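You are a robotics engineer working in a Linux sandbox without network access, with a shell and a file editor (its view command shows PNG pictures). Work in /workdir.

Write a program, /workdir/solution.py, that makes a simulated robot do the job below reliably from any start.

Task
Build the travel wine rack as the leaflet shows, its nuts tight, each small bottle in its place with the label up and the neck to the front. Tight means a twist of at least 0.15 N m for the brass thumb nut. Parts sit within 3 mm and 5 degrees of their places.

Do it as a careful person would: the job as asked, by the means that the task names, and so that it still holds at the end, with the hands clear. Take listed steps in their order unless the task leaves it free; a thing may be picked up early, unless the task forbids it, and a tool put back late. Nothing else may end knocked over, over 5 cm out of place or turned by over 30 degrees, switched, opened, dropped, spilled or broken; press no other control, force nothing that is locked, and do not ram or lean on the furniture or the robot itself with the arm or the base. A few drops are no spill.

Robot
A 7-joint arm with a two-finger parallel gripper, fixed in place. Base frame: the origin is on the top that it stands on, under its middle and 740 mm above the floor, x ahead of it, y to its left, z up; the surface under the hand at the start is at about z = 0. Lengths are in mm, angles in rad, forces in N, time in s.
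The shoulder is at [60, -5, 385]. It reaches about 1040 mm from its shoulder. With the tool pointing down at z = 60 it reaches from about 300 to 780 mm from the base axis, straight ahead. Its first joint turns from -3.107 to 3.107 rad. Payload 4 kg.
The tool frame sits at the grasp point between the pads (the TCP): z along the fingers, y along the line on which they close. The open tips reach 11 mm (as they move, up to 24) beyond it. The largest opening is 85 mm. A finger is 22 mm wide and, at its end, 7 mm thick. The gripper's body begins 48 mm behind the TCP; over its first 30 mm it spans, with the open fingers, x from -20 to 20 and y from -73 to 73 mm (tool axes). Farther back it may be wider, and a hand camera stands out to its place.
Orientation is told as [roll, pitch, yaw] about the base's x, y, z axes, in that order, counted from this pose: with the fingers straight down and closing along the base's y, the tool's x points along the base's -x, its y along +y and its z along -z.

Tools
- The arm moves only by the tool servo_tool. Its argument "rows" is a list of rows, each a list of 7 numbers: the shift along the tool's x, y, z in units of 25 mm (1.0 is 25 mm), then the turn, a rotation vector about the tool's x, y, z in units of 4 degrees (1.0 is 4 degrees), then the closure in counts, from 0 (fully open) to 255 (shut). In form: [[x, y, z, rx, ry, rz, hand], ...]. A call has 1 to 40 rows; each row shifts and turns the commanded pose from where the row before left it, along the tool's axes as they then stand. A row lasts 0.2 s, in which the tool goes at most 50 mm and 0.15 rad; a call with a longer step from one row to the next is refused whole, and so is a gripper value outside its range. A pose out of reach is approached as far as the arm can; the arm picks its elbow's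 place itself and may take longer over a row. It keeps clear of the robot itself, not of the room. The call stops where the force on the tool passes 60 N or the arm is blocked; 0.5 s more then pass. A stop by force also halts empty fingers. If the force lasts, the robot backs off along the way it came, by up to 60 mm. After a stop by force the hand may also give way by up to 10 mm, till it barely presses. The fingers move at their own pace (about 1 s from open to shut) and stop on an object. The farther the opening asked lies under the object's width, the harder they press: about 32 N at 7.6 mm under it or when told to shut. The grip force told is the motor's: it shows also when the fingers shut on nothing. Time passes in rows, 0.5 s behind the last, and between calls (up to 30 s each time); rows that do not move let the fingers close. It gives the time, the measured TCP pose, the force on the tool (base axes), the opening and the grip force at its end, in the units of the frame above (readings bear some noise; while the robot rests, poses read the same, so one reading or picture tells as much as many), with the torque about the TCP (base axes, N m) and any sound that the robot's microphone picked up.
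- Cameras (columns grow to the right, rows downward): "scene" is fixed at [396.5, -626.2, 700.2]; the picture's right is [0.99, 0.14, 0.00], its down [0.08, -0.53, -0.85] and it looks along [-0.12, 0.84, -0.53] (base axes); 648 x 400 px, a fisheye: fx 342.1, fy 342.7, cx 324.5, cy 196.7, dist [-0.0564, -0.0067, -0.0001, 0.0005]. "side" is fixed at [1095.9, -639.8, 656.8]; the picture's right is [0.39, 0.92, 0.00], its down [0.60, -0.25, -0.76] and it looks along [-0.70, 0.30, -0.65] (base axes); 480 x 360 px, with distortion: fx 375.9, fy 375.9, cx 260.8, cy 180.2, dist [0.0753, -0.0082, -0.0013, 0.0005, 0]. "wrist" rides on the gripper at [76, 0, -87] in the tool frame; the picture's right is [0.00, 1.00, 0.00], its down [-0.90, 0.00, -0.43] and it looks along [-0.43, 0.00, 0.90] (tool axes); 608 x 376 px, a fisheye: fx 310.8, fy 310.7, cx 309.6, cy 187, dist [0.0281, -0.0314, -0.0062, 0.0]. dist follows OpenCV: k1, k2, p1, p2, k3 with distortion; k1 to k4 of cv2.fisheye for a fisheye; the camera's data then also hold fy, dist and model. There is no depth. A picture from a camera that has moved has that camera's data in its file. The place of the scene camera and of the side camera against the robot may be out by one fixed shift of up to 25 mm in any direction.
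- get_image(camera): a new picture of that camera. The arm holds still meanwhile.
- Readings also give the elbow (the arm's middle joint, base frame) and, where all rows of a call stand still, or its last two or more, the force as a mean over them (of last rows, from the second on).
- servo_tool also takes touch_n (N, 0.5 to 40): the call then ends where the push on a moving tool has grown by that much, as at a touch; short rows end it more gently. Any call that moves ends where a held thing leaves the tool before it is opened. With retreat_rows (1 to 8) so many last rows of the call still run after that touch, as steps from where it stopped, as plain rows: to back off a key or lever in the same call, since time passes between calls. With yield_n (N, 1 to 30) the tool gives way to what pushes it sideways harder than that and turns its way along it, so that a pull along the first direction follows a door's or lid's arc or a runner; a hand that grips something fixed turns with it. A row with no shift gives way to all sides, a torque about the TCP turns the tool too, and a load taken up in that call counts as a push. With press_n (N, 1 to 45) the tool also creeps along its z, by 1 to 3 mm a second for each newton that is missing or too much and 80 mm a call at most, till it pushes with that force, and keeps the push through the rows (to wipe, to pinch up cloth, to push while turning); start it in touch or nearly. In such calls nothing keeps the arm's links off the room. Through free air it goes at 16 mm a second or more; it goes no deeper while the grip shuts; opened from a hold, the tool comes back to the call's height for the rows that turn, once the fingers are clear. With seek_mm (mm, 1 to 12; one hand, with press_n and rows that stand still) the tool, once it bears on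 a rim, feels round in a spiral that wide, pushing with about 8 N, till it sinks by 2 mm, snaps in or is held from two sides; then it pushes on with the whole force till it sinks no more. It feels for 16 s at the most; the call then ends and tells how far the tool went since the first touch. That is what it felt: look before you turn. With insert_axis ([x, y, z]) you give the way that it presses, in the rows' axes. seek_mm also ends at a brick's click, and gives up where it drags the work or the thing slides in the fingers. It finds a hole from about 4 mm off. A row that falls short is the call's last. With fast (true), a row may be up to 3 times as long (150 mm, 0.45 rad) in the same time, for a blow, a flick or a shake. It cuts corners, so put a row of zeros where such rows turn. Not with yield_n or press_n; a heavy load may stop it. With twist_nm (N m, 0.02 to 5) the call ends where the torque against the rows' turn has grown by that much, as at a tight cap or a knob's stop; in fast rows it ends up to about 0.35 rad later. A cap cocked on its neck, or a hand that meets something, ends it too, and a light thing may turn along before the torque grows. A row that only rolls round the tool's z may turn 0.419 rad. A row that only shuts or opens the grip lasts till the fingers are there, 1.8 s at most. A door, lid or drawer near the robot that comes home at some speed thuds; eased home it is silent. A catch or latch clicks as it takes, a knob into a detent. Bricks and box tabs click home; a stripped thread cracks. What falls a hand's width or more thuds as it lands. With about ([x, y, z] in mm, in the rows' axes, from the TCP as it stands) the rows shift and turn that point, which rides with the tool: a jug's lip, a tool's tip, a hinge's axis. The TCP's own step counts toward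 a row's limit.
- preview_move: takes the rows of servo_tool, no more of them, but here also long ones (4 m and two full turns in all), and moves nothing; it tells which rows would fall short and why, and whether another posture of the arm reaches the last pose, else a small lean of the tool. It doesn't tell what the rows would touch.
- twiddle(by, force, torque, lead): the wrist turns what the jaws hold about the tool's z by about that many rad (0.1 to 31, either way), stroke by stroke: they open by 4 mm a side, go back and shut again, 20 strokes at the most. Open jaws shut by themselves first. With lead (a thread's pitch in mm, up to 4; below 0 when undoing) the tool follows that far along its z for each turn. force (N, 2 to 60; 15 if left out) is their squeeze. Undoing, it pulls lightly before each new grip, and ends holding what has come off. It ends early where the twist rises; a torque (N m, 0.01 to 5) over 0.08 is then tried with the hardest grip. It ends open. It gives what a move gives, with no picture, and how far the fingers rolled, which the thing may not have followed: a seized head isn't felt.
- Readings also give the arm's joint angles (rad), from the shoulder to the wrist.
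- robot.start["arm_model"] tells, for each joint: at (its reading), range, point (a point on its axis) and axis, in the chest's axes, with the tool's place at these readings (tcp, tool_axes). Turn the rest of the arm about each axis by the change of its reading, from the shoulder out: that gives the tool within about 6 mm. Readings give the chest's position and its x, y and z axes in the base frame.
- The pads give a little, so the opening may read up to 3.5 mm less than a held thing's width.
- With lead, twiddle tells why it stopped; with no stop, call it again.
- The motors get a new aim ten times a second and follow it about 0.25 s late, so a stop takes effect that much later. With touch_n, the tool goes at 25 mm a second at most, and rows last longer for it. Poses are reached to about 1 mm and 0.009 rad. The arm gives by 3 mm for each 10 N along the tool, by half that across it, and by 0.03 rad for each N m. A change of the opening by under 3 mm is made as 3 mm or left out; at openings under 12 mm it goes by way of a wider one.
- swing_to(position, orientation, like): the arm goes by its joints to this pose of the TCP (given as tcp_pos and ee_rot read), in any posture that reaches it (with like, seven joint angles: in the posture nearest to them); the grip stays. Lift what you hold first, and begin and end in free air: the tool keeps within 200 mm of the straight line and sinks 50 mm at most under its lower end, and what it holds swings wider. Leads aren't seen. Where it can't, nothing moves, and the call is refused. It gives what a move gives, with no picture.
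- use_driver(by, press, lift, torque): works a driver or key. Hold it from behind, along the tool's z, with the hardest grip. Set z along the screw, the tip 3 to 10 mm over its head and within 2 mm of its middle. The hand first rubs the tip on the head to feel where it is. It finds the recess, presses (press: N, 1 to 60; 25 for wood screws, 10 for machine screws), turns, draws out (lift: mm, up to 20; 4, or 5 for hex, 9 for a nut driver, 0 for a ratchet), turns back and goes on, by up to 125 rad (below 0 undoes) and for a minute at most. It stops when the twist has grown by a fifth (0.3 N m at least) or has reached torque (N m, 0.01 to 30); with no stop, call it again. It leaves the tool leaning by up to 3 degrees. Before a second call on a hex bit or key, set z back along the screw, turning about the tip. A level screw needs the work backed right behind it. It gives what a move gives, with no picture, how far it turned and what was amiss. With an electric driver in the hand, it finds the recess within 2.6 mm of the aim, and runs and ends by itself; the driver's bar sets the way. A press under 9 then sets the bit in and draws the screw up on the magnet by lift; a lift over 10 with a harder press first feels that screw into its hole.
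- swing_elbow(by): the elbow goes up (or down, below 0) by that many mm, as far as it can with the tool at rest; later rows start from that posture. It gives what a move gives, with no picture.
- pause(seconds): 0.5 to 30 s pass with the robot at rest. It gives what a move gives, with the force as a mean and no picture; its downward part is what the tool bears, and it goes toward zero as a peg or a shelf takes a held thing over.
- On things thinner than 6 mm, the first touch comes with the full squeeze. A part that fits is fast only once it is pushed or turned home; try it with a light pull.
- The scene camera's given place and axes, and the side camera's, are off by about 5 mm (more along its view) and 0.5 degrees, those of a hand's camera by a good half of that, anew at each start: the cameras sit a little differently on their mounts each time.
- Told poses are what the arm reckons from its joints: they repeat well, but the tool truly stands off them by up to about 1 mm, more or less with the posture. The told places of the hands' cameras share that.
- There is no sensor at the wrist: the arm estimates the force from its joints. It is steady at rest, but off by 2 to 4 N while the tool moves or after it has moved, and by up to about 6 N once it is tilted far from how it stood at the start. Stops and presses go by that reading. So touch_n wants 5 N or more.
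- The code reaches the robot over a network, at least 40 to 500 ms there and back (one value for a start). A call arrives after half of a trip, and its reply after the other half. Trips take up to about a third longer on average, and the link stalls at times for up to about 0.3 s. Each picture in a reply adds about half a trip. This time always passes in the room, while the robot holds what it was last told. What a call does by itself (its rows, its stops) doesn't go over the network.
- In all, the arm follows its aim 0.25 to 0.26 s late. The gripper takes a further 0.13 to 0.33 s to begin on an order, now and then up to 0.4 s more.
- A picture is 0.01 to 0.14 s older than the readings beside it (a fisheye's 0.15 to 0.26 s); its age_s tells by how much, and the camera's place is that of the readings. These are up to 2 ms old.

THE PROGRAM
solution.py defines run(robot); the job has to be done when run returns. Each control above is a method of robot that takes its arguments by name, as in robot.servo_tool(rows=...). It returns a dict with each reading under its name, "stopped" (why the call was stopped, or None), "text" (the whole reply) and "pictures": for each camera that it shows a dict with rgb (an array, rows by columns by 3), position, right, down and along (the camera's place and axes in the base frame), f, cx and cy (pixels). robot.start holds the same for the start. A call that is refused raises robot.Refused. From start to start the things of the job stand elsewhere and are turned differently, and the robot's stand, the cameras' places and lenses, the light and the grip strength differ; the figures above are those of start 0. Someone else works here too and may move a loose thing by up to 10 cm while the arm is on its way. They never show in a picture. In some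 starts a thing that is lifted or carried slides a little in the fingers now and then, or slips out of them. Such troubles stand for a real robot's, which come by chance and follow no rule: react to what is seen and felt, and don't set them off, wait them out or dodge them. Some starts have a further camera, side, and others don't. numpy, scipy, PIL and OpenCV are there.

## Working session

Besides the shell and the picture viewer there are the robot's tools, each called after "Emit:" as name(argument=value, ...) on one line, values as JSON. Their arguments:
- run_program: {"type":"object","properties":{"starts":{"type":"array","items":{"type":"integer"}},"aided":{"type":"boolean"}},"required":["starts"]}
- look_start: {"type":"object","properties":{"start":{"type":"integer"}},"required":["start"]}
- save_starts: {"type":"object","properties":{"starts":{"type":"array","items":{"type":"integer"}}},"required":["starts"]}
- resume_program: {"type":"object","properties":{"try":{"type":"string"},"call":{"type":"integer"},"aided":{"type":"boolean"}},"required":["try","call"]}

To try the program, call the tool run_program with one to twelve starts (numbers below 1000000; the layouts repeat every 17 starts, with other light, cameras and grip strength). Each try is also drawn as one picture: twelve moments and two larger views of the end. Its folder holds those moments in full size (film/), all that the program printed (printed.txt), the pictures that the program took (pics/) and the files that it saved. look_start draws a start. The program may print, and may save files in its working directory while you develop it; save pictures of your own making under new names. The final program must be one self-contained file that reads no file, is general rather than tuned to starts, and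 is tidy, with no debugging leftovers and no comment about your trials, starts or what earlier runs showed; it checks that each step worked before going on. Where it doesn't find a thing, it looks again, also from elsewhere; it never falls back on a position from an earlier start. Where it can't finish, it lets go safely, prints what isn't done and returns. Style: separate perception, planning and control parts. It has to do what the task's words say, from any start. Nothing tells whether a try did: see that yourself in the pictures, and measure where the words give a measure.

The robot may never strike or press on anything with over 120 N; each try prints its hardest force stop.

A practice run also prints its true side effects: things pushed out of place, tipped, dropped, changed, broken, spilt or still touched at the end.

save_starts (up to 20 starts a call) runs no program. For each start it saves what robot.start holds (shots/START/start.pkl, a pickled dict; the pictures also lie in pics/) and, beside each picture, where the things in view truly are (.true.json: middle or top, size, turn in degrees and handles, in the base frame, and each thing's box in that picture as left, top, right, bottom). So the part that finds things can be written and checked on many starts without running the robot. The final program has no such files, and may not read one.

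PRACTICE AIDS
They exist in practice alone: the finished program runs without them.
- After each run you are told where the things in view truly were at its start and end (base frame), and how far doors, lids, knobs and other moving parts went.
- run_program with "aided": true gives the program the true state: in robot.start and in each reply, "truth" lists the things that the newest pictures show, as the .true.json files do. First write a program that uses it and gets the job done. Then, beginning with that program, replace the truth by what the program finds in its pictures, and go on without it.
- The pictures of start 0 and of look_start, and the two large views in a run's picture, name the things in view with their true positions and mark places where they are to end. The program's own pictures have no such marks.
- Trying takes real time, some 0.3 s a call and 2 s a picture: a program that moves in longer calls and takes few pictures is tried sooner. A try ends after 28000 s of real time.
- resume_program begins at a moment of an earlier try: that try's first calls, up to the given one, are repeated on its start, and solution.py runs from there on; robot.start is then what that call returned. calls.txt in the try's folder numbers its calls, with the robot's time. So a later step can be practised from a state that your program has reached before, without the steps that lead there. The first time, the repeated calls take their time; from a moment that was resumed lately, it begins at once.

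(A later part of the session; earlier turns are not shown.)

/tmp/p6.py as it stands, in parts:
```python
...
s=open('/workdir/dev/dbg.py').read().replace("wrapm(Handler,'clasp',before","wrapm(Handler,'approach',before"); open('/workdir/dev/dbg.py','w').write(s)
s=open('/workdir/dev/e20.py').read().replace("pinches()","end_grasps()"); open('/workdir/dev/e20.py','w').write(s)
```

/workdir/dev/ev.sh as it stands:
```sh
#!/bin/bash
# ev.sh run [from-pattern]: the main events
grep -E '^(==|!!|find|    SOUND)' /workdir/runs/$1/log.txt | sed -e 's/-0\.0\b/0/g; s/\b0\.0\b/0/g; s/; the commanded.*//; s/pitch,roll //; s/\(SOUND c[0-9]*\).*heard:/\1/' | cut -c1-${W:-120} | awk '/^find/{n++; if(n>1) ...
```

Emit:
run_program(starts=[238,239,240,241,242,243,244,245,246,247,248,249], aided=false)

```text
start 238: the program ran to its end; ended at 2399 s after 927 calls; force stops 0; side effects: none; picture: runs/035_start238/film.png
truly, at the start (base frame, mm): marble rack base middle [358.0, -259.0, 68.0], turned -151.0 degrees; small green-labelled bottle middle [-63.0, -290.0, 30.0], turned -179.0 degrees; small red-labelled bottle middle [11.0, -285.0, 30.0], turned 1.0 degrees; small blue-labelled bottle middle [85.0, -288.0, 30.0], turned -179.0 degrees; walnut rail middle [41.0, -424.0, 20.0], turned 1.0 degrees; brass spacer middle [151.0, -216.0, 31.0], turned 1.0 degrees; walnut rail middle [41.0, -478.0, 20.0], turned 1.0 degrees; brass spacer middle [151.0, -266.0, 31.0], turned 1.0 degrees; small white-labelled bottle middle [783.0, -270.0, 30.0], turned 0.0 degrees; small purple-labelled bottle middle [709.0, -274.0, 30.0], turned 180.0 degrees; small yellow-labelled bottle middle [635.0, -270.0, 30.0], turned 0.0 degrees; walnut rail middle [681.0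, -409.0, 20.0], turned 0.0 degrees; brass spacer middle [569.0, -202.0, 31.0], turned 0.0 degrees; walnut rail middle [681.0, -463.0, 20.0], turned 0.0 degrees; brass spacer middle [569.0, -252.0, 31.0], turned 0.0 degrees; brass thumb nut middle [152.0, -316.0, 16.0], turned 1.0 degrees
truly, at the end (base frame, mm): marble rack base middle [358.0, -260.0, 68.0], turned -151.0 degrees; small green-labelled bottle middle [340.0, -228.0, 141.0], turned 29.0 degrees; small red-labelled bottle middle [399.0, -195.0, 59.0], turned 29.0 degrees; small blue-labelled bottle middle [280.0, -259.0, 59.0], turned 29.0 degrees; walnut rail middle [338.0, -224.0, 31.0], turned -151.0 degrees; brass spacer middle [273.0, -352.0, 72.0], turned 7.0 degrees; walnut rail middle [377.0, -295.0, 31.0], turned -151.0 degrees; brass spacer middle [235.0, -281.0, 72.0], turned 5.0 degrees; small white-labelled bottle middle [339.0, -226.0, 59.0], turned 29.0 degrees; small purple-labelled bottle middle [281.0, -262.0, 141.0], turned 29.0 degrees; small yellow-labelled bottle middle [400.0, -196.0, 141.0], turned 29.0 degrees; walnut rail middle [377.0, -295.0, 113.0], turned -151.0 degrees; brass spacer middle [481.0, -238.0, 72.0], turned 37.0 degrees; walnut rail middle [339.0, -225.0, 113.0], turned -151.0 degrees; brass spacer middle [442.0, -168.0, 72.0], turned 35.0 degrees; brass thumb nut middle [274.0, -352.0, 139.0], turned 44.0 degrees
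Trying again: a part is not in its place.
The rack is built.

start 239: the program ran to its end; ended at 2469 s after 1027 calls; force stops 0; side effects: none; picture: runs/035_start239/film.png
truly, at the start (base frame, mm): marble rack base middle [413.0, -226.0, 68.0], turned 74.0 degrees; small green-labelled bottle middle [-15.0, -271.0, 30.0], turned 177.0 degrees; small red-labelled bottle middle [60.0, -271.0, 30.0], turned -3.0 degrees; small blue-labelled bottle middle [133.0, -280.0, 30.0], turned 177.0 degrees; walnut rail middle [79.0, -412.0, 20.0], turned -3.0 degrees; brass spacer middle [203.0, -212.0, 31.0], turned -3.0 degrees; walnut rail middle [76.0, -466.0, 20.0], turned -3.0 degrees; brass spacer middle [200.0, -262.0, 31.0], turned -3.0 degrees; small white-labelled bottle middle [833.0, -270.0, 30.0], turned 0.0 degrees; small purple-labelled bottle middle [759.0, -274.0, 30.0], turned 180.0 degrees; small yellow-labelled bottle middle [685.0, -270.0, 30.0], turned 0.0 degrees; walnut rail middle [731.0, -409.0, 20.0], turned 0.0 degrees; brass spacer middle [619.0, -202.0, 31.0], turned 0.0 degrees; walnut rail middle [731.0, -463.0, 20.0], turned 0.0 degrees; brass spacer middle [619.0, -252.0, 31.0], turned 0.0 degrees; brass thumb nut middle [197.0, -312.0, 16.0], turned -3.0 degrees
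truly, at the end (base frame, mm): marble rack base middle [413.0, -227.0, 68.0], turned 74.0 degrees; small green-labelled bottle middle [449.0, -238.0, 141.0], turned -107.0 degrees; small red-labelled bottle middle [429.0, -303.0, 59.0], turned -107.0 degrees; small blue-labelled bottle middle [467.0, -172.0, 59.0], turned -107.0 degrees; walnut rail middle [450.0, -238.0, 113.0], turned -107.0 degrees; brass spacer middle [407.0, -102.0, 72.0], turned 42.0 degrees; walnut rail middle [374.0, -215.0, 113.0], turned -107.0 degrees; brass spacer middle [484.0, -125.0, 72.0], turned 53.0 degrees; small white-labelled bottle middle [447.0, -237.0, 59.0], turned -106.0 degrees; small purple-labelled bottle middle [468.0, -172.0, 141.0], turned -107.0 degrees; small yellow-labelled bottle middle [430.0, -303.0, 141.0], turned -107.0 degrees; walnut rail middle [374.0, -215.0, 31.0], turned 74.0 degrees; brass spacer middle [417.0, -351.0, 72.0], turned -68.0 degrees; walnut rail middle [451.0, -238.0, 31.0], turned 74.0 degrees; brass spacer middle [340.0, -329.0, 72.0], turned -69.0 degrees; brass thumb nut middle [407.0, -102.0, 139.0], turned 79.0 degrees
Trying again: the rail is not where it was.
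Trying again: a part is not in its place.
Trying again: stopped in row 5: the held thing left the tool; the commanded pose is now the measured one.
The rack is built.

start 240: the program ran to its end; ended at 2341 s after 875 calls; force stops 0; side effects: none; picture: runs/035_start240/film.png
truly, at the start (base frame, mm): marble rack base middle [428.0, -220.0, 68.0], turned 88.0 degrees; small green-labelled bottle middle [-83.0, -279.0, 30.0], turned 178.0 degrees; small red-labelled bottle middle [-8.0, -277.0, 30.0], turned -2.0 degrees; small blue-labelled bottle middle [65.0, -283.0, 30.0], turned 178.0 degrees; walnut rail middle [16.0, -417.0, 20.0], turned -2.0 degrees; brass spacer middle [133.0, -213.0, 31.0], turned -2.0 degrees; walnut rail middle [14.0, -471.0, 20.0], turned -2.0 degrees; brass spacer middle [132.0, -263.0, 31.0], turned -2.0 degrees; small white-labelled bottle middle [783.0, -270.0, 30.0], turned 0.0 degrees; small purple-labelled bottle middle [709.0, -274.0, 30.0], turned 180.0 degrees; small yellow-labelled bottle middle [635.0, -270.0, 30.0], turned 0.0 degrees; walnut rail middle [681.0, -409.0, 20.0], turned 0.0 degrees; brass spacer middle [569.0, -202.0, 31.0], turned 0.0 degrees; walnut rail middle [681.0, -463.0, 20.0], turned 0.0 degrees; brass spacer middle [569.0, -252.0, 31.0], turned 0.0 degrees; brass thumb nut middle [131.0, -313.0, 16.0], turned -2.0 degrees
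truly, at the end (base frame, mm): marble rack base middle [429.0, -220.0, 68.0], turned 88.0 degrees; small green-labelled bottle middle [465.0, -221.0, 141.0], turned -92.0 degrees; small red-labelled bottle middle [462.0, -290.0, 59.0], turned -92.0 degrees; small blue-labelled bottle middle [468.0, -154.0, 59.0], turned -92.0 degrees; walnut rail middle [468.0, -222.0, 31.0], turned 88.0 degrees; brass spacer middle [392.0, -101.0, 72.0], turned 65.0 degrees; walnut rail middle [388.0, -220.0, 31.0], turned 88.0 degrees; brass spacer middle [471.0, -103.0, 72.0], turned 65.0 degrees; small white-labelled bottle middle [466.0, -222.0, 59.0], turned -92.0 degrees; small purple-labelled bottle middle [468.0, -153.0, 141.0], turned -92.0 degrees; small yellow-labelled bottle middle [464.0, -289.0, 141.0], turned -92.0 degrees; walnut rail middle [388.0, -219.0, 113.0], turned 88.0 degrees; brass spacer middle [385.0, -337.0, 72.0], turned -122.0 degrees; walnut rail middle [468.0, -221.0, 113.0], turned 88.0 degrees; brass spacer middle [465.0, -339.0, 72.0], turned -10.0 degrees; brass thumb nut middle [392.0, -101.0, 139.0], turned 51.0 degrees
Trying again: the rail is not where it was.
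The rack is built.

start 241: the program ran to its end; ended at 2296 s after 940 calls; force stops 0; side effects: none; picture: runs/035_start241/film.png
truly, at the start (base frame, mm): marble rack base middle [462.0, -195.0, 68.0], turned 4.0 degrees; small green-labelled bottle middle [35.0, -290.0, 30.0], turned -175.0 degrees; small red-labelled bottle middle [108.0, -279.0, 30.0], turned 5.0 degrees; small blue-labelled bottle middle [183.0, -276.0, 30.0], turned -175.0 degrees; walnut rail middle [150.0, -415.0, 20.0], turned 5.0 degrees; brass spacer middle [241.0, -198.0, 31.0], turned 5.0 degrees; walnut rail middle [155.0, -468.0, 20.0], turned 5.0 degrees; brass spacer middle [246.0, -248.0, 31.0], turned 5.0 degrees; small white-labelled bottle middle [886.0, -265.0, 30.0], turned 0.0 degrees; small purple-labelled bottle middle [812.0, -269.0, 30.0], turned 180.0 degrees; small yellow-labelled bottle middle [738.0, -264.0, 30.0], turned 0.0 degrees; walnut rail middle [783.0, -404.0, 20.0], turned 0.0 degrees; brass spacer middle [672.0, -196.0, 31.0], turned 0.0 degrees; walnut rail middle [783.0, -458.0, 20.0], turned 0.0 degrees; brass spacer middle [672.0, -246.0, 31.0], turned 0.0 degrees; brass thumb nut middle [251.0, -297.0, 16.0], turned 5.0 degrees
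truly, at the end (base frame, mm): marble rack base middle [462.0, -194.0, 68.0], turned 4.0 degrees; small green-labelled bottle middle [465.0, -232.0, 141.0], turned -176.0 degrees; small red-labelled bottle middle [397.0, -237.0, 59.0], turned -176.0 degrees; small blue-labelled bottle middle [533.0, -226.0, 59.0], turned -176.0 degrees; walnut rail middle [465.0, -233.0, 31.0], turned 4.0 degrees; brass spacer middle [577.0, -144.0, 72.0], turned 47.0 degrees; walnut rail middle [459.0, -154.0, 31.0], turned 4.0 degrees; brass spacer middle [583.0, -225.0, 72.0], turned 58.0 degrees; small white-labelled bottle middle [465.0, -231.0, 59.0], turned -176.0 degrees; small purple-labelled bottle middle [533.0, -226.0, 141.0], turned -176.0 degrees; small yellow-labelled bottle middle [397.0, -237.0, 141.0], turned -176.0 degrees; walnut rail middle [460.0, -154.0, 113.0], turned 4.0 degrees; brass spacer middle [347.0, -242.0, 72.0], turned 12.0 degrees; walnut rail middle [465.0, -233.0, 113.0], turned -176.0 degrees; brass spacer middle [342.0, -163.0, 72.0], turned 11.0 degrees; brass thumb nut middle [577.0, -145.0, 139.0], turned 21.0 degrees
The rack is built.

start 242: the program ran to its end; ended at 3185 s after 1455 calls; force stops 0; side effects: none; picture: runs/035_start242/film.png
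truly, at the start (base frame, mm): marble rack base middle [353.0, 113.0, 68.0], turned 45.0 degrees; small green-labelled bottle middle [118.0, -278.0, 30.0], turned -132.0 degrees; small red-labelled bottle middle [165.0, -221.0, 30.0], turned 48.0 degrees; small blue-labelled bottle middle [218.0, -169.0, 30.0], turned -132.0 degrees; walnut rail middle [286.0, -294.0, 20.0], turned 48.0 degrees; brass spacer middle [209.0, -72.0, 31.0], turned 48.0 degrees; walnut rail middle [326.0, -331.0, 20.0], turned 48.0 degrees; brass spacer middle [246.0, -106.0, 31.0], turned 48.0 degrees; small white-labelled bottle middle [709.0, 328.0, 30.0], turned 45.0 degrees; small purple-labelled bottle middle [660.0, 272.0, 30.0], turned -135.0 degrees; small yellow-labelled bottle middle [604.0, 223.0, 30.0], turned 45.0 degrees; walnut rail middle [735.0, 157.0, 20.0], turned 45.0 degrees; brass spacer middle [510.0, 224.0, 31.0], turned 45.0 degrees; walnut rail middle [774.0, 119.0, 20.0], turned 45.0 degrees; brass spacer middle [545.0, 189.0, 31.0], turned 45.0 degrees; brass thumb nut middle [283.0, -139.0, 16.0], turned 48.0 degrees
truly, at the end (base frame, mm): marble rack base middle [353.0, 113.0, 68.0], turned 45.0 degrees; small green-labelled bottle middle [380.0, 87.0, 141.0], turned -135.0 degrees; small red-labelled bottle middle [331.0, 39.0, 59.0], turned -135.0 degrees; small blue-labelled bottle middle [428.0, 135.0, 59.0], turned -135.0 degrees; walnut rail middle [382.0, 86.0, 113.0], turned -135.0 degrees; brass spacer middle [407.0, 226.0, 72.0], turned 107.0 degrees; walnut rail middle [325.0, 141.0, 113.0], turned -135.0 degrees; brass spacer middle [464.0, 169.0, 72.0], turned 101.0 degrees; small white-labelled bottle middle [380.0, 87.0, 59.0],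 turned -135.0 degrees; small purple-labelled bottle middle [428.0, 135.0, 141.0], turned -135.0 degrees; small yellow-labelled bottle middle [332.0, 39.0, 141.0], turned -134.0 degrees; walnut rail middle [325.0, 142.0, 31.0], turned 45.0 degrees; brass spacer middle [299.0, 1.0, 72.0], turned 34.0 degrees; walnut rail middle [382.0, 85.0, 31.0], turned -135.0 degrees; brass spacer middle [242.0, 58.0, 72.0], turned 42.0 degrees; brass thumb nut middle [407.0, 225.0, 139.0], turned -43.0 degrees
Trying again: a part is not in its place.
Trying again: the nut is not where it was.
The rack is built.

start 243: the program ran to its end; ended at 2292 s after 941 calls; force stops 0; side effects: none; picture: runs/035_start243/film.png
truly, at the start (base frame, mm): marble rack base middle [456.0, -217.0, 68.0], turned -28.0 degrees; small green-labelled bottle middle [26.0, -287.0, 30.0], turned 180.0 degrees; small red-labelled bottle middle [100.0, -284.0, 30.0], turned 0.0 degrees; small blue-labelled bottle middle [174.0, -288.0, 30.0], turned 180.0 degrees; walnut rail middle [127.0, -423.0, 20.0], turned 0.0 degrees; brass spacer middle [241.0, -217.0, 31.0], turned 0.0 degrees; walnut rail middle [127.0, -477.0, 20.0], turned 0.0 degrees; brass spacer middle [240.0, -267.0, 31.0], turned 0.0 degrees; small white-labelled bottle middle [883.0, -270.0, 30.0], turned 0.0 degrees; small purple-labelled bottle middle [809.0, -274.0, 30.0], turned -180.0 degrees; small yellow-labelled bottle middle [735.0, -270.0, 30.0], turned 0.0 degrees; walnut rail middle [781.0, -409.0, 20.0], turned 0.0 degrees; brass spacer middle [669.0, -202.0, 31.0], turned 0.0 degrees; walnut rail middle [781.0, -463.0, 20.0], turned 0.0 degrees; brass spacer middle [669.0, -252.0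, 31.0], turned 0.0 degrees; brass thumb nut middle [240.0, -317.0, 16.0], turned 0.0 degrees
truly, at the end (base frame, mm): marble rack base middle [456.0, -216.0, 68.0], turned -28.0 degrees; small green-labelled bottle middle [439.0, -248.0, 141.0], turned 152.0 degrees; small red-labelled bottle middle [378.0, -217.0, 59.0], turned 152.0 degrees; small blue-labelled bottle middle [499.0, -280.0, 59.0], turned 152.0 degrees; walnut rail middle [437.0, -252.0, 31.0], turned -28.0 degrees; brass spacer middle [579.0, -236.0, 72.0], turned 31.0 degrees; walnut rail middle [475.0, -181.0, 31.0], turned -28.0 degrees; brass spacer middle [541.0, -307.0, 72.0], turned 22.0 degrees; small white-labelled bottle middle [438.0, -249.0, 59.0], turned 152.0 degrees; small purple-labelled bottle middle [499.0, -280.0, 141.0], turned 152.0 degrees; small yellow-labelled bottle middle [379.0, -216.0, 141.0], turned 152.0 degrees; walnut rail middle [475.0, -181.0, 113.0], turned -28.0 degrees; brass spacer middle [334.0, -195.0, 72.0], turned -23.0 degrees; walnut rail middle [437.0, -251.0, 113.0], turned -28.0 degrees; brass spacer middle [371.0, -125.0, 72.0], turned 9.0 degrees; brass thumb nut middle [579.0, -237.0, 139.0], turned -23.0 degrees
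The rack is built.

start 244: the program ran to its end; ended at 2540 s after 883 calls; force stops 0; side effects: none; picture: runs/035_start244/film.png
truly, at the start (base frame, mm): marble rack base middle [382.0, -220.0, 68.0], turned -75.0 degrees; small green-labelled bottle middle [-19.0, -265.0, 30.0], turned 173.0 degrees; small red-labelled bottle middle [55.0, -270.0, 30.0], turned -7.0 degrees; small blue-labelled bottle middle [128.0, -283.0, 30.0], turned 173.0 degrees; walnut rail middle [66.0, -412.0, 20.0], turned -7.0 degrees; brass spacer middle [203.0, -220.0, 31.0], turned -7.0 degrees; walnut rail middle [59.0, -465.0, 20.0], turned -7.0 degrees; brass spacer middle [196.0, -270.0, 31.0], turned -7.0 degrees; small white-labelled bottle middle [833.0, -270.0, 30.0], turned 0.0 degrees; small purple-labelled bottle middle [759.0, -274.0, 30.0], turned 180.0 degrees; small yellow-labelled bottle middle [685.0, -270.0, 30.0], turned 0.0 degrees; walnut rail middle [731.0, -409.0, 20.0], turned 0.0 degrees; brass spacer middle [619.0, -202.0, 31.0], turned 0.0 degrees; walnut rail middle [731.0, -463.0, 20.0], turned 0.0 degrees; brass spacer middle [619.0, -252.0, 31.0], turned 0.0 degrees; brass thumb nut middle [190.0, -320.0, 16.0], turned -7.0 degrees
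truly, at the end (base frame, mm): marble rack base middle [382.0, -219.0, 68.0], turned -75.0 degrees; small green-labelled bottle middle [346.0, -229.0, 141.0], turned 105.0 degrees; small red-labelled bottle middle [330.0, -164.0, 59.0], turned 106.0 degrees; small blue-labelled bottle middle [364.0, -295.0, 59.0], turned 105.0 degrees; walnut rail middle [344.0, -230.0, 31.0], turned -75.0 degrees; brass spacer middle [453.0, -323.0, 72.0], turned 7.0 degrees; walnut rail middle [422.0, -209.0, 31.0], turned -75.0 degrees; brass spacer middle [376.0, -344.0, 72.0], turned 10.0 degrees; small white-labelled bottle middle [349.0, -229.0, 59.0], turned 106.0 degrees; small purple-labelled bottle middle [364.0, -294.0, 141.0], turned 105.0 degrees; small yellow-labelled bottle middle [330.0, -163.0, 141.0], turned 105.0 degrees; walnut rail middle [421.0, -208.0, 113.0], turned 105.0 degrees; brass spacer middle [314.0, -116.0, 72.0], turned -37.0 degrees; walnut rail middle [344.0, -229.0, 113.0], turned 105.0 degrees; brass spacer middle [390.0, -95.0, 72.0], turned -38.0 degrees; brass thumb nut middle [452.0, -323.0, 139.0], turned -100.0 degrees
The rack is built.

start 245: the program ran to its end; ended at 2384 s after 988 calls; force stops 0; side effects: none; picture: runs/035_start245/film.png
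truly, at the start (base frame, mm): marble rack base middle [470.0, -250.0, 68.0], turned 52.0 degrees; small green-labelled bottle middle [47.0, -286.0, 30.0], turned -179.0 degrees; small red-labelled bottle middle [121.0, -281.0, 30.0], turned 1.0 degrees; small blue-labelled bottle middle [195.0, -284.0, 30.0], turned -179.0 degrees; walnut rail middle [151.0, -419.0, 20.0], turned 1.0 degrees; brass spacer middle [260.0, -211.0, 31.0], turned 1.0 degrees; walnut rail middle [152.0, -473.0, 20.0], turned 1.0 degrees; brass spacer middle [261.0, -261.0, 31.0], turned 1.0 degrees; small white-labelled bottle middle [883.0, -270.0, 30.0], turned 0.0 degrees; small purple-labelled bottle middle [809.0, -274.0, 30.0], turned 180.0 degrees; small yellow-labelled bottle middle [735.0, -270.0, 30.0], turned 0.0 degrees; walnut rail middle [781.0, -409.0, 20.0], turned 0.0 degrees; brass spacer middle [669.0, -202.0, 31.0], turned 0.0 degrees; walnut rail middle [781.0, -463.0, 20.0], turned 0.0 degrees; brass spacer middle [669.0, -252.0, 31.0], turned 0.0 degrees; brass thumb nut middle [262.0, -311.0, 16.0], turned 1.0 degrees
truly, at the end (base frame, mm): marble rack base middle [470.0, -250.0, 68.0], turned 52.0 degrees; small green-labelled bottle middle [500.0, -273.0, 141.0], turned -128.0 degrees; small red-labelled bottle middle [457.0, -326.0, 59.0], turned -128.0 degrees; small blue-labelled bottle middle [542.0, -220.0, 59.0], turned -128.0 degrees; walnut rail middle [501.0, -274.0, 31.0], turned 52.0 degrees; brass spacer middle [512.0, -133.0, 72.0], turned 82.0 degrees; walnut rail middle [439.0, -225.0, 31.0], turned 52.0 degrees; brass spacer middle [574.0, -182.0, 72.0], turned 83.0 degrees; small white-labelled bottle middle [500.0, -274.0, 59.0],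 turned -128.0 degrees; small purple-labelled bottle middle [542.0, -220.0, 141.0], turned -128.0 degrees; small yellow-labelled bottle middle [457.0, -327.0, 141.0], turned -128.0 degrees; walnut rail middle [438.0, -226.0, 113.0], turned -128.0 degrees; brass spacer middle [428.0, -368.0, 72.0], turned -17.0 degrees; walnut rail middle [501.0, -274.0, 113.0], turned 52.0 degrees; brass spacer middle [365.0, -318.0, 72.0], turned -16.0 degrees; brass thumb nut middle [511.0, -133.0, 139.0], turned -126.0 degrees
Trying again: the green bottle is not where it was.
The rack is built.

start 246: the program ran to its end; ended at 2682 s after 1153 calls; force stops 0; side effects: none; picture: runs/035_start246/film.png
truly, at the start (base frame, mm): marble rack base middle [365.0, -178.0, 68.0], turned -20.0 degrees; small green-labelled bottle middle [-81.0, -284.0, 30.0], turned -174.0 degrees; small red-labelled bottle middle [-7.0, -272.0, 30.0], turned 6.0 degrees; small blue-labelled bottle middle [67.0, -268.0, 30.0], turned -174.0 degrees; walnut rail middle [36.0, -420.0, 20.0], turned 3.0 degrees; brass spacer middle [124.0, -189.0, 31.0], turned 6.0 degrees; walnut rail middle [42.0, -461.0, 20.0], turned 6.0 degrees; brass spacer middle [130.0, -238.0, 31.0], turned 6.0 degrees; small white-labelled bottle middle [783.0, -270.0, 30.0], turned 0.0 degrees; small purple-labelled bottle middle [709.0, -274.0, 30.0], turned 180.0 degrees; small yellow-labelled bottle middle [635.0, -270.0, 30.0], turned 0.0 degrees; walnut rail middle [681.0, -409.0, 20.0], turned 0.0 degrees; brass spacer middle [569.0, -202.0, 31.0], turned 0.0 degrees; walnut rail middle [681.0, -463.0, 20.0], turned 0.0 degrees; brass spacer middle [569.0, -252.0, 31.0], turned 0.0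 degrees; brass thumb nut middle [135.0, -288.0, 16.0], turned 6.0 degrees
truly, at the end (base frame, mm): marble rack base middle [365.0, -177.0, 68.0], turned -20.0 degrees; small green-labelled bottle middle [352.0, -212.0, 141.0], turned 160.0 degrees; small red-labelled bottle middle [289.0, -188.0, 59.0], turned 160.0 degrees; small blue-labelled bottle middle [416.0, -236.0, 59.0], turned 160.0 degrees; walnut rail middle [352.0, -215.0, 31.0], turned 160.0 degrees; brass spacer middle [490.0, -180.0, 72.0], turned 45.0 degrees; walnut rail middle [380.0, -139.0, 31.0], turned 160.0 degrees; brass spacer middle [463.0, -255.0, 72.0], turned 45.0 degrees; small white-labelled bottle middle [354.0, -210.0, 59.0], turned 160.0 degrees; small purple-labelled bottle middle [416.0, -235.0, 141.0], turned 160.0 degrees; small yellow-labelled bottle middle [289.0, -188.0, 141.0], turned 160.0 degrees; walnut rail middle [379.0, -139.0, 113.0], turned 160.0 degrees; brass spacer middle [269.0, -99.0, 72.0], turned -16.0 degrees; walnut rail middle [351.0, -214.0, 113.0], turned 160.0 degrees; brass spacer middle [241.0, -173.0, 72.0], turned -9.0 degrees; brass thumb nut middle [490.0, -180.0, 139.0], turned 61.0 degrees
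The rack is built.

start 247: the program ran to its end; ended at 2534 s after 867 calls; force stops 0; side effects: none; picture: runs/035_start247/film.png
truly, at the start (base frame, mm): marble rack base middle [387.0, -255.0, 68.0], turned 64.0 degrees; small green-labelled bottle middle [-62.0, -279.0, 30.0], turned 178.0 degrees; small red-labelled bottle middle [13.0, -278.0, 30.0], turned -2.0 degrees; small blue-labelled bottle middle [86.0, -285.0, 30.0], turned 178.0 degrees; walnut rail middle [35.0, -418.0, 20.0], turned -2.0 degrees; brass spacer middle [155.0, -216.0, 31.0], turned -2.0 degrees; walnut rail middle [33.0, -472.0, 20.0], turned -2.0 degrees; brass spacer middle [153.0, -266.0, 31.0], turned -2.0 degrees; small white-labelled bottle middle [783.0, -270.0, 30.0], turned 0.0 degrees; small purple-labelled bottle middle [709.0, -274.0, 30.0], turned 180.0 degrees; small yellow-labelled bottle middle [635.0, -270.0, 30.0], turned 0.0 degrees; walnut rail middle [681.0, -409.0, 20.0], turned 0.0 degrees; brass spacer middle [569.0, -202.0, 31.0], turned 0.0 degrees; walnut rail middle [681.0, -463.0, 20.0], turned 0.0 degrees; brass spacer middle [569.0, -252.0, 31.0], turned 0.0 degrees; brass thumb nut middle [151.0, -316.0, 16.0], turned -2.0 degrees
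truly, at the end (base frame, mm): marble rack base middle [387.0, -255.0, 68.0], turned 64.0 degrees; small green-labelled bottle middle [421.0, -271.0, 141.0], turned -116.0 degrees; small red-labelled bottle middle [390.0, -332.0, 59.0], turned -117.0 degrees; small blue-labelled bottle middle [450.0, -210.0, 59.0], turned -117.0 degrees; walnut rail middle [422.0, -273.0, 31.0], turned 64.0 degrees; brass spacer middle [402.0, -131.0, 72.0], turned 44.0 degrees; walnut rail middle [350.0, -237.0, 31.0], turned 64.0 degrees; brass spacer middle [474.0, -167.0, 72.0], turned 42.0 degrees; small white-labelled bottle middle [420.0, -272.0, 59.0], turned -117.0 degrees; small purple-labelled bottle middle [451.0, -210.0, 141.0], turned -116.0 degrees; small yellow-labelled bottle middle [391.0, -332.0, 141.0], turned -116.0 degrees; walnut rail middle [351.0, -237.0, 113.0], turned 64.0 degrees; brass spacer middle [298.0, -343.0, 72.0], turned -77.0 degrees; walnut rail middle [422.0, -272.0, 113.0], turned 64.0 degrees; brass spacer middle [369.0, -379.0, 72.0], turned -79.0 degrees; brass thumb nut middle [403.0, -131.0, 139.0], turned 30.0 degrees
The rack is built.

start 248: the program ran to its end; ended at 2501 s after 1364 calls; force stops 0; side effects: none; picture: runs/035_start248/film.png
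truly, at the start (base frame, mm): marble rack base middle [322.0, -213.0, 68.0], turned -46.0 degrees; small green-labelled bottle middle [-113.0, -281.0, 30.0], turned -175.0 degrees; small red-labelled bottle middle [-39.0, -271.0, 30.0], turned 5.0 degrees; small blue-labelled bottle middle [35.0, -269.0, 30.0], turned -175.0 degrees; walnut rail middle [0.0, -407.0, 20.0], turned 5.0 degrees; brass spacer middle [95.0, -192.0, 31.0], turned 5.0 degrees; walnut rail middle [4.0, -461.0, 20.0], turned 5.0 degrees; brass spacer middle [99.0, -242.0, 31.0], turned 5.0 degrees; small white-labelled bottle middle [733.0, -270.0, 30.0], turned 0.0 degrees; small purple-labelled bottle middle [659.0, -274.0, 30.0], turned 180.0 degrees; small yellow-labelled bottle middle [585.0, -270.0, 30.0], turned 0.0 degrees; walnut rail middle [631.0, -409.0, 20.0], turned 0.0 degrees; brass spacer middle [519.0, -202.0, 31.0], turned 0.0 degrees; walnut rail middle [631.0, -463.0, 20.0], turned 0.0 degrees; brass spacer middle [519.0, -252.0, 31.0], turned 0.0 degrees; brass thumb nut middle [103.0, -291.0, 16.0], turned 5.0 degrees
truly, at the end (base frame, mm): marble rack base middle [322.0, -213.0, 68.0], turned -46.0 degrees; small green-labelled bottle middle [295.0, -239.0, 141.0], turned 134.0 degrees; small red-labelled bottle middle [248.0, -190.0, 59.0], turned 134.0 degrees; small blue-labelled bottle middle [342.0, -288.0, 59.0], turned 134.0 degrees; walnut rail middle [351.0, -185.0, 113.0], turned 134.0 degrees; brass spacer middle [433.0, -270.0, 72.0], turned 38.0 degrees; walnut rail middle [293.0, -240.0, 31.0], turned 134.0 degrees; brass spacer middle [375.0, -326.0, 72.0], turned 15.0 degrees; small white-labelled bottle middle [296.0, -238.0, 59.0], turned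 134.0 degrees; small purple-labelled bottle middle [342.0, -288.0, 141.0], turned 134.0 degrees; small yellow-labelled bottle middle [249.0, -189.0, 141.0], turned 134.0 degrees; walnut rail middle [351.0, -185.0, 31.0], turned -46.0 degrees; brass spacer middle [270.0, -100.0, 72.0], turned -8.0 degrees; walnut rail middle [293.0, -241.0, 113.0], turned 134.0 degrees; brass spacer middle [211.0, -155.0, 72.0], turned -21.0 degrees; brass thumb nut middle [433.0, -270.0, 139.0], turned 115.0 degrees
The rack is built.

start 249: the program ran to its end; ended at 2406 s after 1114 calls; force stops 0; side effects: none; picture: runs/035_start249/film.png
truly, at the start (base frame, mm): marble rack base middle [312.0, -248.0, 68.0], turned -46.0 degrees; small green-labelled bottle middle [-101.0, -274.0, 30.0], turned 180.0 degrees; small red-labelled bottle middle [-27.0, -270.0, 30.0], turned 0.0 degrees; small blue-labelled bottle middle [47.0, -274.0, 30.0], turned 180.0 degrees; walnut rail middle [1.0, -409.0, 20.0], turned 0.0 degrees; brass spacer middle [113.0, -202.0, 31.0], turned 0.0 degrees; walnut rail middle [1.0, -463.0, 20.0], turned 0.0 degrees; brass spacer middle [113.0, -252.0, 31.0], turned 0.0 degrees; small white-labelled bottle middle [733.0, -270.0, 30.0], turned 0.0 degrees; small purple-labelled bottle middle [659.0, -274.0, 30.0], turned 180.0 degrees; small yellow-labelled bottle middle [585.0, -270.0, 30.0], turned 0.0 degrees; walnut rail middle [631.0, -409.0, 20.0], turned 0.0 degrees; brass spacer middle [519.0, -202.0, 31.0], turned 0.0 degrees; walnut rail middle [631.0, -463.0, 20.0], turned 0.0 degrees; brass spacer middle [519.0, -252.0, 31.0], turned 0.0 degrees; brass thumb nut middle [113.0, -302.0, 16.0], turned 0.0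 degrees
truly, at the end (base frame, mm): marble rack base middle [312.0, -249.0, 68.0], turned -46.0 degrees; small green-labelled bottle middle [285.0, -274.0, 141.0], turned 133.0 degrees; small red-labelled bottle middle [238.0, -225.0, 59.0], turned 134.0 degrees; small blue-labelled bottle middle [331.0, -323.0, 59.0], turned 134.0 degrees; walnut rail middle [342.0, -221.0, 113.0], turned 134.0 degrees; brass spacer middle [423.0, -306.0, 72.0], turned 39.0 degrees; walnut rail middle [283.0, -276.0, 31.0], turned 134.0 degrees; brass spacer middle [365.0, -362.0, 72.0], turned 9.0 degrees; small white-labelled bottle middle [286.0, -273.0, 59.0], turned 134.0 degrees; small purple-labelled bottle middle [332.0, -324.0, 141.0], turned 133.0 degrees; small yellow-labelled bottle middle [239.0, -225.0, 141.0], turned 134.0 degrees; walnut rail middle [341.0, -220.0, 31.0], turned -46.0 degrees; brass spacer middle [261.0, -135.0, 72.0], turned -6.0 degrees; walnut rail middle [284.0, -276.0, 113.0], turned 134.0 degrees; brass spacer middle [202.0, -191.0, 72.0], turned -40.0 degrees; brass thumb nut middle [423.0, -306.0, 139.0], turned 102.0 degrees
The rack is built.
```

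```bash
cd /workdir; ls runs/035_start238 | grep -v ck; ls runs/035_start238/film | head -30; cat > dev/chk.py <<'E'
import numpy as np,sys
# start: base x y yaw | g r b w p y (x y) | spacers (x y)*4
def chk(txt):
  for l in txt.strip().splitlines():
    a=[list(map(float,p.split())) for p in l.split('|')]; s,x,y,w=a[0]; B=np.reshape(a[1],(6,2)); S=np.reshape(a[2],(4,2))
    c=(S.sum(0)+[x,y])/5; w=np.radians(w); R=lambda w:np.array([[np.cos(w),-np.sin(w)],[np.sin(w),np.cos(w)]])
    q=(S-c)@R(w); n=np.sign(q)*[118,40]; w+=0.8*(n[:,0]*q[:,1]-n[:,1]*q[:,0]).sum()/(n**2).sum()
    e=(B-c)@R(w)-[[0,-37],[-68,-37],[68,-37],[0,-37],[68,-37],[-68,-37]]
    print(int(s),' '.join('%s(%.1f,%.1f)'%(k,*v) for k,v in zip('grbwpy',e)),'max %.1f'%np.hypot(*e.T).max(),'spacer %.1f'%np.hypot(*((S-c)@R(w)-n).T).max())
chk(sys.stdin.read())
E
python3 dev/chk.py <<'E'
238 358 -260 -151|340 -228 399 -195 280 -259 339 -226 281 -262 400 -196|273 -352 235 -281 481 -238 442 -168
239 413 -227 74|449 -238 429 -303 467 -172 447 -237 468 -172 430 -303|407 -102 484 -125 417 -351 340 -329
240 429 -220 88|465 -221 462 -290 468 -154 466 -222 468 -153 464 -289|392 -101 471 -103 385 -337 465 -339
241 462 -194 4|465 -232 397 -237 533 -226 465 -231 533 -226 397 -237|577 -144 583 -225 347 -242 342 -163
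242 353 113 45|380 87 331 39 428 135 380 87 428 135 332 39|407 226 464 169 299 1 242 58
243 456 -216 -28|439 -248 378 -217 499 -280 438 -249 499 -280 379 -216|579 -236 541 -307 334 -195 371 -125
244 382 -219 -75|346 -229 330 -164 364 -295 349 -229 364 -294 330 -163|453 -323 376 -344 314 -116 390 -95
245 470 -250 52|500 -273 457 -326 542 -220 500 -274 542 -220 457 -327|512 -133 574 -182 428 -368 365 -318
246 365 -177 -20|352 -212 289 -188 416 -236 354 -210 416 -235 289 -188|490 -180 463 -255 269 -99 241 -173
247 387 -255 64|421 -271 390 -332 450 -210 420 -272 451 -210 391 -332|402 -131 474 -167 298 -343 369 -379
248 322 -213 -46|295 -239 248 -190 342 -288 296 -238 342 -288 249 -189|433 -270 375 -326 270 -100 211 -155
249 312 -249 -46|285 -274 238 -225 331 -323 286 -273 332 -324 239 -225|423 -306 365 -362 261 -135 202 -191
E
OMP_NUM_THREADS=1 python3 dev/h11.py 035
```

```text
calls.txt
film
film.png
log.txt
looks.txt
pics
printed.txt
solution.py
00_0s.png
01_56s.png
02_104s.png
03_203s.png
04_324s.png
05_504s.png
06_739s.png
07_913s.png
08_1199s.png
09_1569s.png
10_2021s.png
11_2399s.png
238 g(0.3,0.6) r(0.7,-0.0) b(-0.2,-1.1) w(0.2,-1.7) p(0.4,2.0) y(0.3,1.3) max 2.0 spacer 0.7
239 g(-0.4,-1.5) r(-0.4,-0.6) b(0.0,-0.1) w(0.0,0.7) p(0.3,-1.1) y(-0.1,-1.6) max 1.6 spacer 0.6
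240 g(0.1,0.4) r(-1.0,1.4) b(-0.9,-0.7) w(-0.9,-0.6) p(0.1,-0.7) y(0.1,-0.6) max 1.7 spacer 0.8
241 g(-0.1,-1.5) r(-0.2,-1.4) b(0.2,-0.6) w(0.0,-0.5) p(0.2,-0.6) y(-0.2,-1.4) max 1.5 spacer 0.9
242 g(0.2,-0.8) r(-0.4,0.4) b(0.1,-1.2) w(0.2,-0.8) p(0.1,-1.2) y(0.3,-0.3) max 1.2 spacer 0.7
243 g(0.0,0.5) r(-0.4,-1.0) b(0.0,0.6) w(-0.4,-0.9) p(0.0,0.6) y(0.0,0.4) max 1.1 spacer 0.8
244 g(-0.5,-1.2) r(0.6,0.5) b(-0.1,-1.2) w(0.3,1.7) p(-1.0,-1.0) y(-0.4,0.7) max 1.7 spacer 0.7
245 g(0.8,-0.8) r(0.5,0.1) b(0.4,-1.0) w(0.0,-1.5) p(0.4,-1.0) y(-0.2,-0.5) max 1.5 spacer 0.6
246 g(-0.6,-0.7) r(-0.0,0.1) b(-0.3,-1.2) w(0.6,1.8) p(-0.6,-0.3) y(-0.0,0.1) max 1.9 spacer 0.7
247 g(1.1,-1.5) r(0.7,-0.6) b(0.7,-0.5) w(-0.2,-1.0) p(1.1,-1.4) y(1.1,-1.5) max 1.9 spacer 0.9
248 g(0.1,-0.8) r(0.2,-0.8) b(-0.0,-0.8) w(0.0,0.6) p(-0.0,-0.8) y(0.1,0.7) max 0.8 spacer 0.7
249 g(-0.7,-0.5) r(-0.6,-0.7) b(-1.5,-1.0) w(-0.7,0.9) p(-0.1,-1.0) y(0.1,0.0) max 1.8 spacer 1.1
(35, 238) 260 r -0.5/-0.5 y-0.1 r0 q0.89/0.89 | b 0.5/0.5 y0.2 r1 q0.86/0.87 | w -2.1/-2.1 y-0.0 r-0 q0.82/0.82
(35, 238) 303 r -0.4/-0.5 y-0.1 r-0 q0.89/0.89 | b 0.5/0.5 y0.2 r0 q0.87/0.87 | w 1.3/1.3 y-0.1 r-0 q0.82/0.82
(35, 238) 915 g -1.0/-1.0 y-0.2 r-0 q0.83/0.83 | y -0.8/-0.8 y-0.1 r-1 q0.83/0.83 | p -1.5/-1.5 y-0.2 r-1 q0.85/0.85
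(35, 239) 305 r 0.8/0.8 y-0.4 r0 q0.90/0.90 | b 0.4/0.4 y0.0 r1 q0.87/0.87 | w -2.4/-2.4 y-0.3 r0 q0.89/0.89
(35, 239) 353 r 0.7/0.7 y-0.5 r-0 q0.89/0.89 | b 0.3/0.3 y0.1 r1 q0.85/0.85 | w 0.0/0.0 y-0.0 r1 q0.87/0.87
(35, 239) 1014 y 1.3/1.3 y-0.1 r2 q0.82/0.82 | g 1.0/1.0 y-0.3 r-0 q0.86/0.85 | p 1.3/1.3 y0.1 r-1 q0.83/0.82
(35, 240) 270 w 0.7/0.7 y-0.8 r1 q0.84/0.84 | r -0.4/-0.4 y-0.7 r-0 q0.89/0.89 | b 0.4/0.4 y-0.3 r4 q0.90/0.90
(35, 240) 864 g -0.8/-0.8 y0.5 r2 q0.85/0.85 | y 0.7/0.7 y0.4 r1 q0.83/0.83 | p 0.2/0.2 y0.4 r1 q0.79/0.80
(35, 241) 331 r 0.3/0.3 y-0.3 r-0 q0.89/0.90 | b 0.0/0.0 y-0.2 r0 q0.86/0.86 | w 0.4/0.4 y-0.1 r-0 q0.84/0.84
(35, 241) 929 g 0.8/0.8 y0.1 r-0 q0.86/0.86 | y 0.8/0.8 y-0.0 r-0 q0.85/0.85 | p 0.9/0.9 y0.2 r0 q0.81/0.81
(35, 242) 252 r 2.0/2.0 y-0.3 r-1 q0.91/0.91 | b 0.7/0.7 y0.3 r1 q0.89/0.89 | w 1.2/1.2 y0.1 r-1 q0.89/0.89
(35, 242) 290 r -0.5/-0.5 y-0.3 r-1 q0.86/0.87 | b 0.6/0.6 y0.4 r1 q0.91/0.91 | w 0.9/0.9 y0.2 r-1 q0.86/0.86
(35, 242) 1445 g 0.6/0.6 y0.6 r2 q0.84/0.85 | y 0.5/0.5 y0.6 r0 q0.82/0.82 | p 0.6/0.6 y0.5 r1 q0.79/0.79
(35, 243) 339 r 0.4/0.5 y-0.3 r-0 q0.91/0.90 | b -1.2/-1.2 y0.3 r1 q0.85/0.85 | w 0.4/0.4 y-0.0 r1 q0.85/0.85
(35, 243) 929 g -0.8/-0.8 y0.3 r1 q0.84/0.84 | y -1.3/-1.3 y0.5 r2 q0.83/0.83 | p -0.8/-0.8 y0.6 r-0 q0.85/0.84
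(35, 244) 288 r -0.6/-0.6 y0.2 r1 q0.87/0.88 | b 0.3/0.3 y0.6 r0 q0.90/0.90 | w -1.8/-1.8 y0.5 r0 q0.85/0.85
(35, 244) 871 g 0.8/0.8 y-0.6 r-0 q0.87/0.87 | y -0.8/-0.8 y-1.0 r-1 q0.90/0.90 | p 0.4/0.4 y-0.6 r-1 q0.89/0.89
(35, 245) 332 r 0.4/0.4 y0.4 r-0 q0.88/0.88 | b 1.4/1.4 y0.6 r0 q0.88/0.88 | w 1.3/1.3 y0.3 r1 q0.85/0.85
(35, 245) 975 y 0.5/0.5 y0.9 r1 q0.82/0.81 | g 0.6/0.6 y0.8 r1 q0.85/0.85 | p 0.6/0.6 y0.8 r-2 q0.84/0.84
(35, 246) 256 r 0.3/0.3 y0.2 r0 q0.90/0.90 | b 0.8/0.8 y0.5 r-0 q0.87/0.87 | w -1.9/-1.9 y0.4 r-0 q0.86/0.85
(35, 246) 1142 g 0.4/0.4 y-0.3 r1 q0.84/0.85 | y -1.0/-1.0 y-0.1 r-0 q0.81/0.81 | p 0.0/0.0 y0.1 r0 q0.84/0.84
(35, 247) 244 r 0.5/0.5 y-0.1 r-1 q0.86/0.85 | b 0.3/0.3 y0.2 r1 q0.85/0.85 | w 0.9/0.9 y0.3 r0 q0.79/0.79
(35, 247) 856 g 1.1/1.1 y0.8 r2 q0.84/0.84 | y 1.1/1.1 y1.2 r2 q0.83/0.83 | p 0.5/0.5 y0.8 r0 q0.89/0.89
(35, 248) 245 r -0.0/-0.0 y0.2 r-0 q0.84/0.85 | b 0.5/0.5 y0.2 r1 q0.85/0.85 | w -0.8/-0.8 y-0.0 r-1 q0.86/0.86
(35, 248) 1354 g 0.8/0.8 y0.2 r-1 q0.79/0.79 | y -0.6/-0.6 y0.4 r-1 q0.81/0.80 | p 0.8/0.8 y0.6 r-0 q0.82/0.82
(35, 249) 243 r -0.3/-0.3 y-0.6 r-1 q0.89/0.89 | b 0.6/0.5 y-0.2 r0 q0.89/0.89 | w -0.8/-0.8 y-0.3 r1 q0.88/0.88
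(35, 249) 1104 g 0.3/0.3 y0.4 r0 q0.82/0.82 | y -0.5/-0.5 y0.7 r1 q0.81/0.82 | p 0.7/0.7 y0.6 r0 q0.85/0.85
```

```bash
cd /workdir && grep -h 'SOUND\|MISHAP' runs/035_*/log.txt | sed 's/\(SOUND c[0-9]*\).*heard:/\1/' | cut -c1-120; dev/ev.sh 035_start239 | tail -24; for d in runs/035_*; do echo -n "$d "; grep -B0 -A1 'stroke c.*True' $d/log.txt | grep -c True; done; python3 - <<'E'
import cv2,numpy as np
a=[cv2.imread('/workdir/runs/035_start%d/film.png'%s) for s in (239,242)]
print(a[0].shape)
cv2.imwrite('/workdir/v/m.png',a[0])
E
```

```text
!! MISHAP c272 a part is not in its place
!! MISHAP c84 the rail is not where it was
!! MISHAP c315 a part is not in its place
!! MISHAP c581 stopped in row 5: the held thing left the tool; the commanded pose is now the measured one
!! MISHAP c117 the rail is not where it was
!! MISHAP c261 a part is not in its place
!! MISHAP c1262 the nut is not where it was
!! MISHAP c875 the green bottle is not where it was
== TAKE spacer [202.8 -212.2 5.0 0 0 120.0] to [118.0 40.0 46.0 0 0 90.0] [0 0] c450
== INSPECT c481
== TAKE rail [78.5 -412.0 5.0 0 0 176.5] to [-254.6 271.6 5.2 -0.1 -0.1 103.0] [-15.0 0] c494
find L119 [78 -412 6] missing purple | 
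find L123 [121 -355 10] missing  |  (x2)
== TAKE rail [66.8 -435.1 5.0 0 0 176.5] to [0 40.0 98.0 0 0 0] [0 0] c531
== TAKE rail [79.3 -394.5 5.0 0 0 176.5] to [0 -40.0 98.0 0 0 0] [0 0] c569
!! MISHAP c581 stopped in row 5: the held thing left the tool
find L138 [113 -396 73] missing  | 
== TAKE rail [81.7 -393.5 5.0 0 0 176.8] to [0 -40.0 98.0 0 0 0] [0 0] c594
== INSPECT c631
== TAKE nut [618.9 -302.8 5.0 0 0 150.0] to [-118.0 -40.0 128.0 0 0 0] [0 0] c640
== TIGHTEN [417.2 -351.7 134.5] lean 0.00 20 c665
== TAKE nut [618.6 -353.0 5.0 0 0 -165.0] to [-118.0 40.0 128.0 0 0 0] [0 0] c706
== TIGHTEN [340.5 -329.0 133.7] lean 0.00 20 c730
== TAKE nut [193.6 -362.2 5.0 0 0 150.0] to [118.0 -40.0 128.0 0 0 180.0] [0 0] c770
== TIGHTEN [484.0 -125.4 133.8] lean 0.00 20 c796
== TAKE nut [197.0 -312.1 5.0 0 0 165.0] to [118.0 40.0 128.0 0 0 180.0] [0 0] c834
== TIGHTEN [407.0 -102.7 133.7] lean 0.00 20 c879
== INSPECT c922
== TAKE yellow bottle [685.0 -271.4 29.5 0 0 90.0] to [-68.0 -37.0 140.5 0 0 -90.0] [0 0] c933
== TAKE purple bottle [57.3 -273.2 29.5 0 0 86.6] to [68.0 -37.0 140.5 0 0 -90.0] [0 -18.0] c961
== TAKE green bottle [-15.1 -270.4 29.5 0 0 -93.4] to [0 -37.0 140.5 0 0 -90.0] [0 0] c988
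== INSPECT c1014
runs/035_start238 8
runs/035_start239 8
runs/035_start240 8
runs/035_start241 8
runs/035_start242 8
runs/035_start243 8
runs/035_start244 8
runs/035_start245 8
runs/035_start246 8
runs/035_start247 8
runs/035_start248 8
runs/035_start249 8
(1000, 1280, 3)
```

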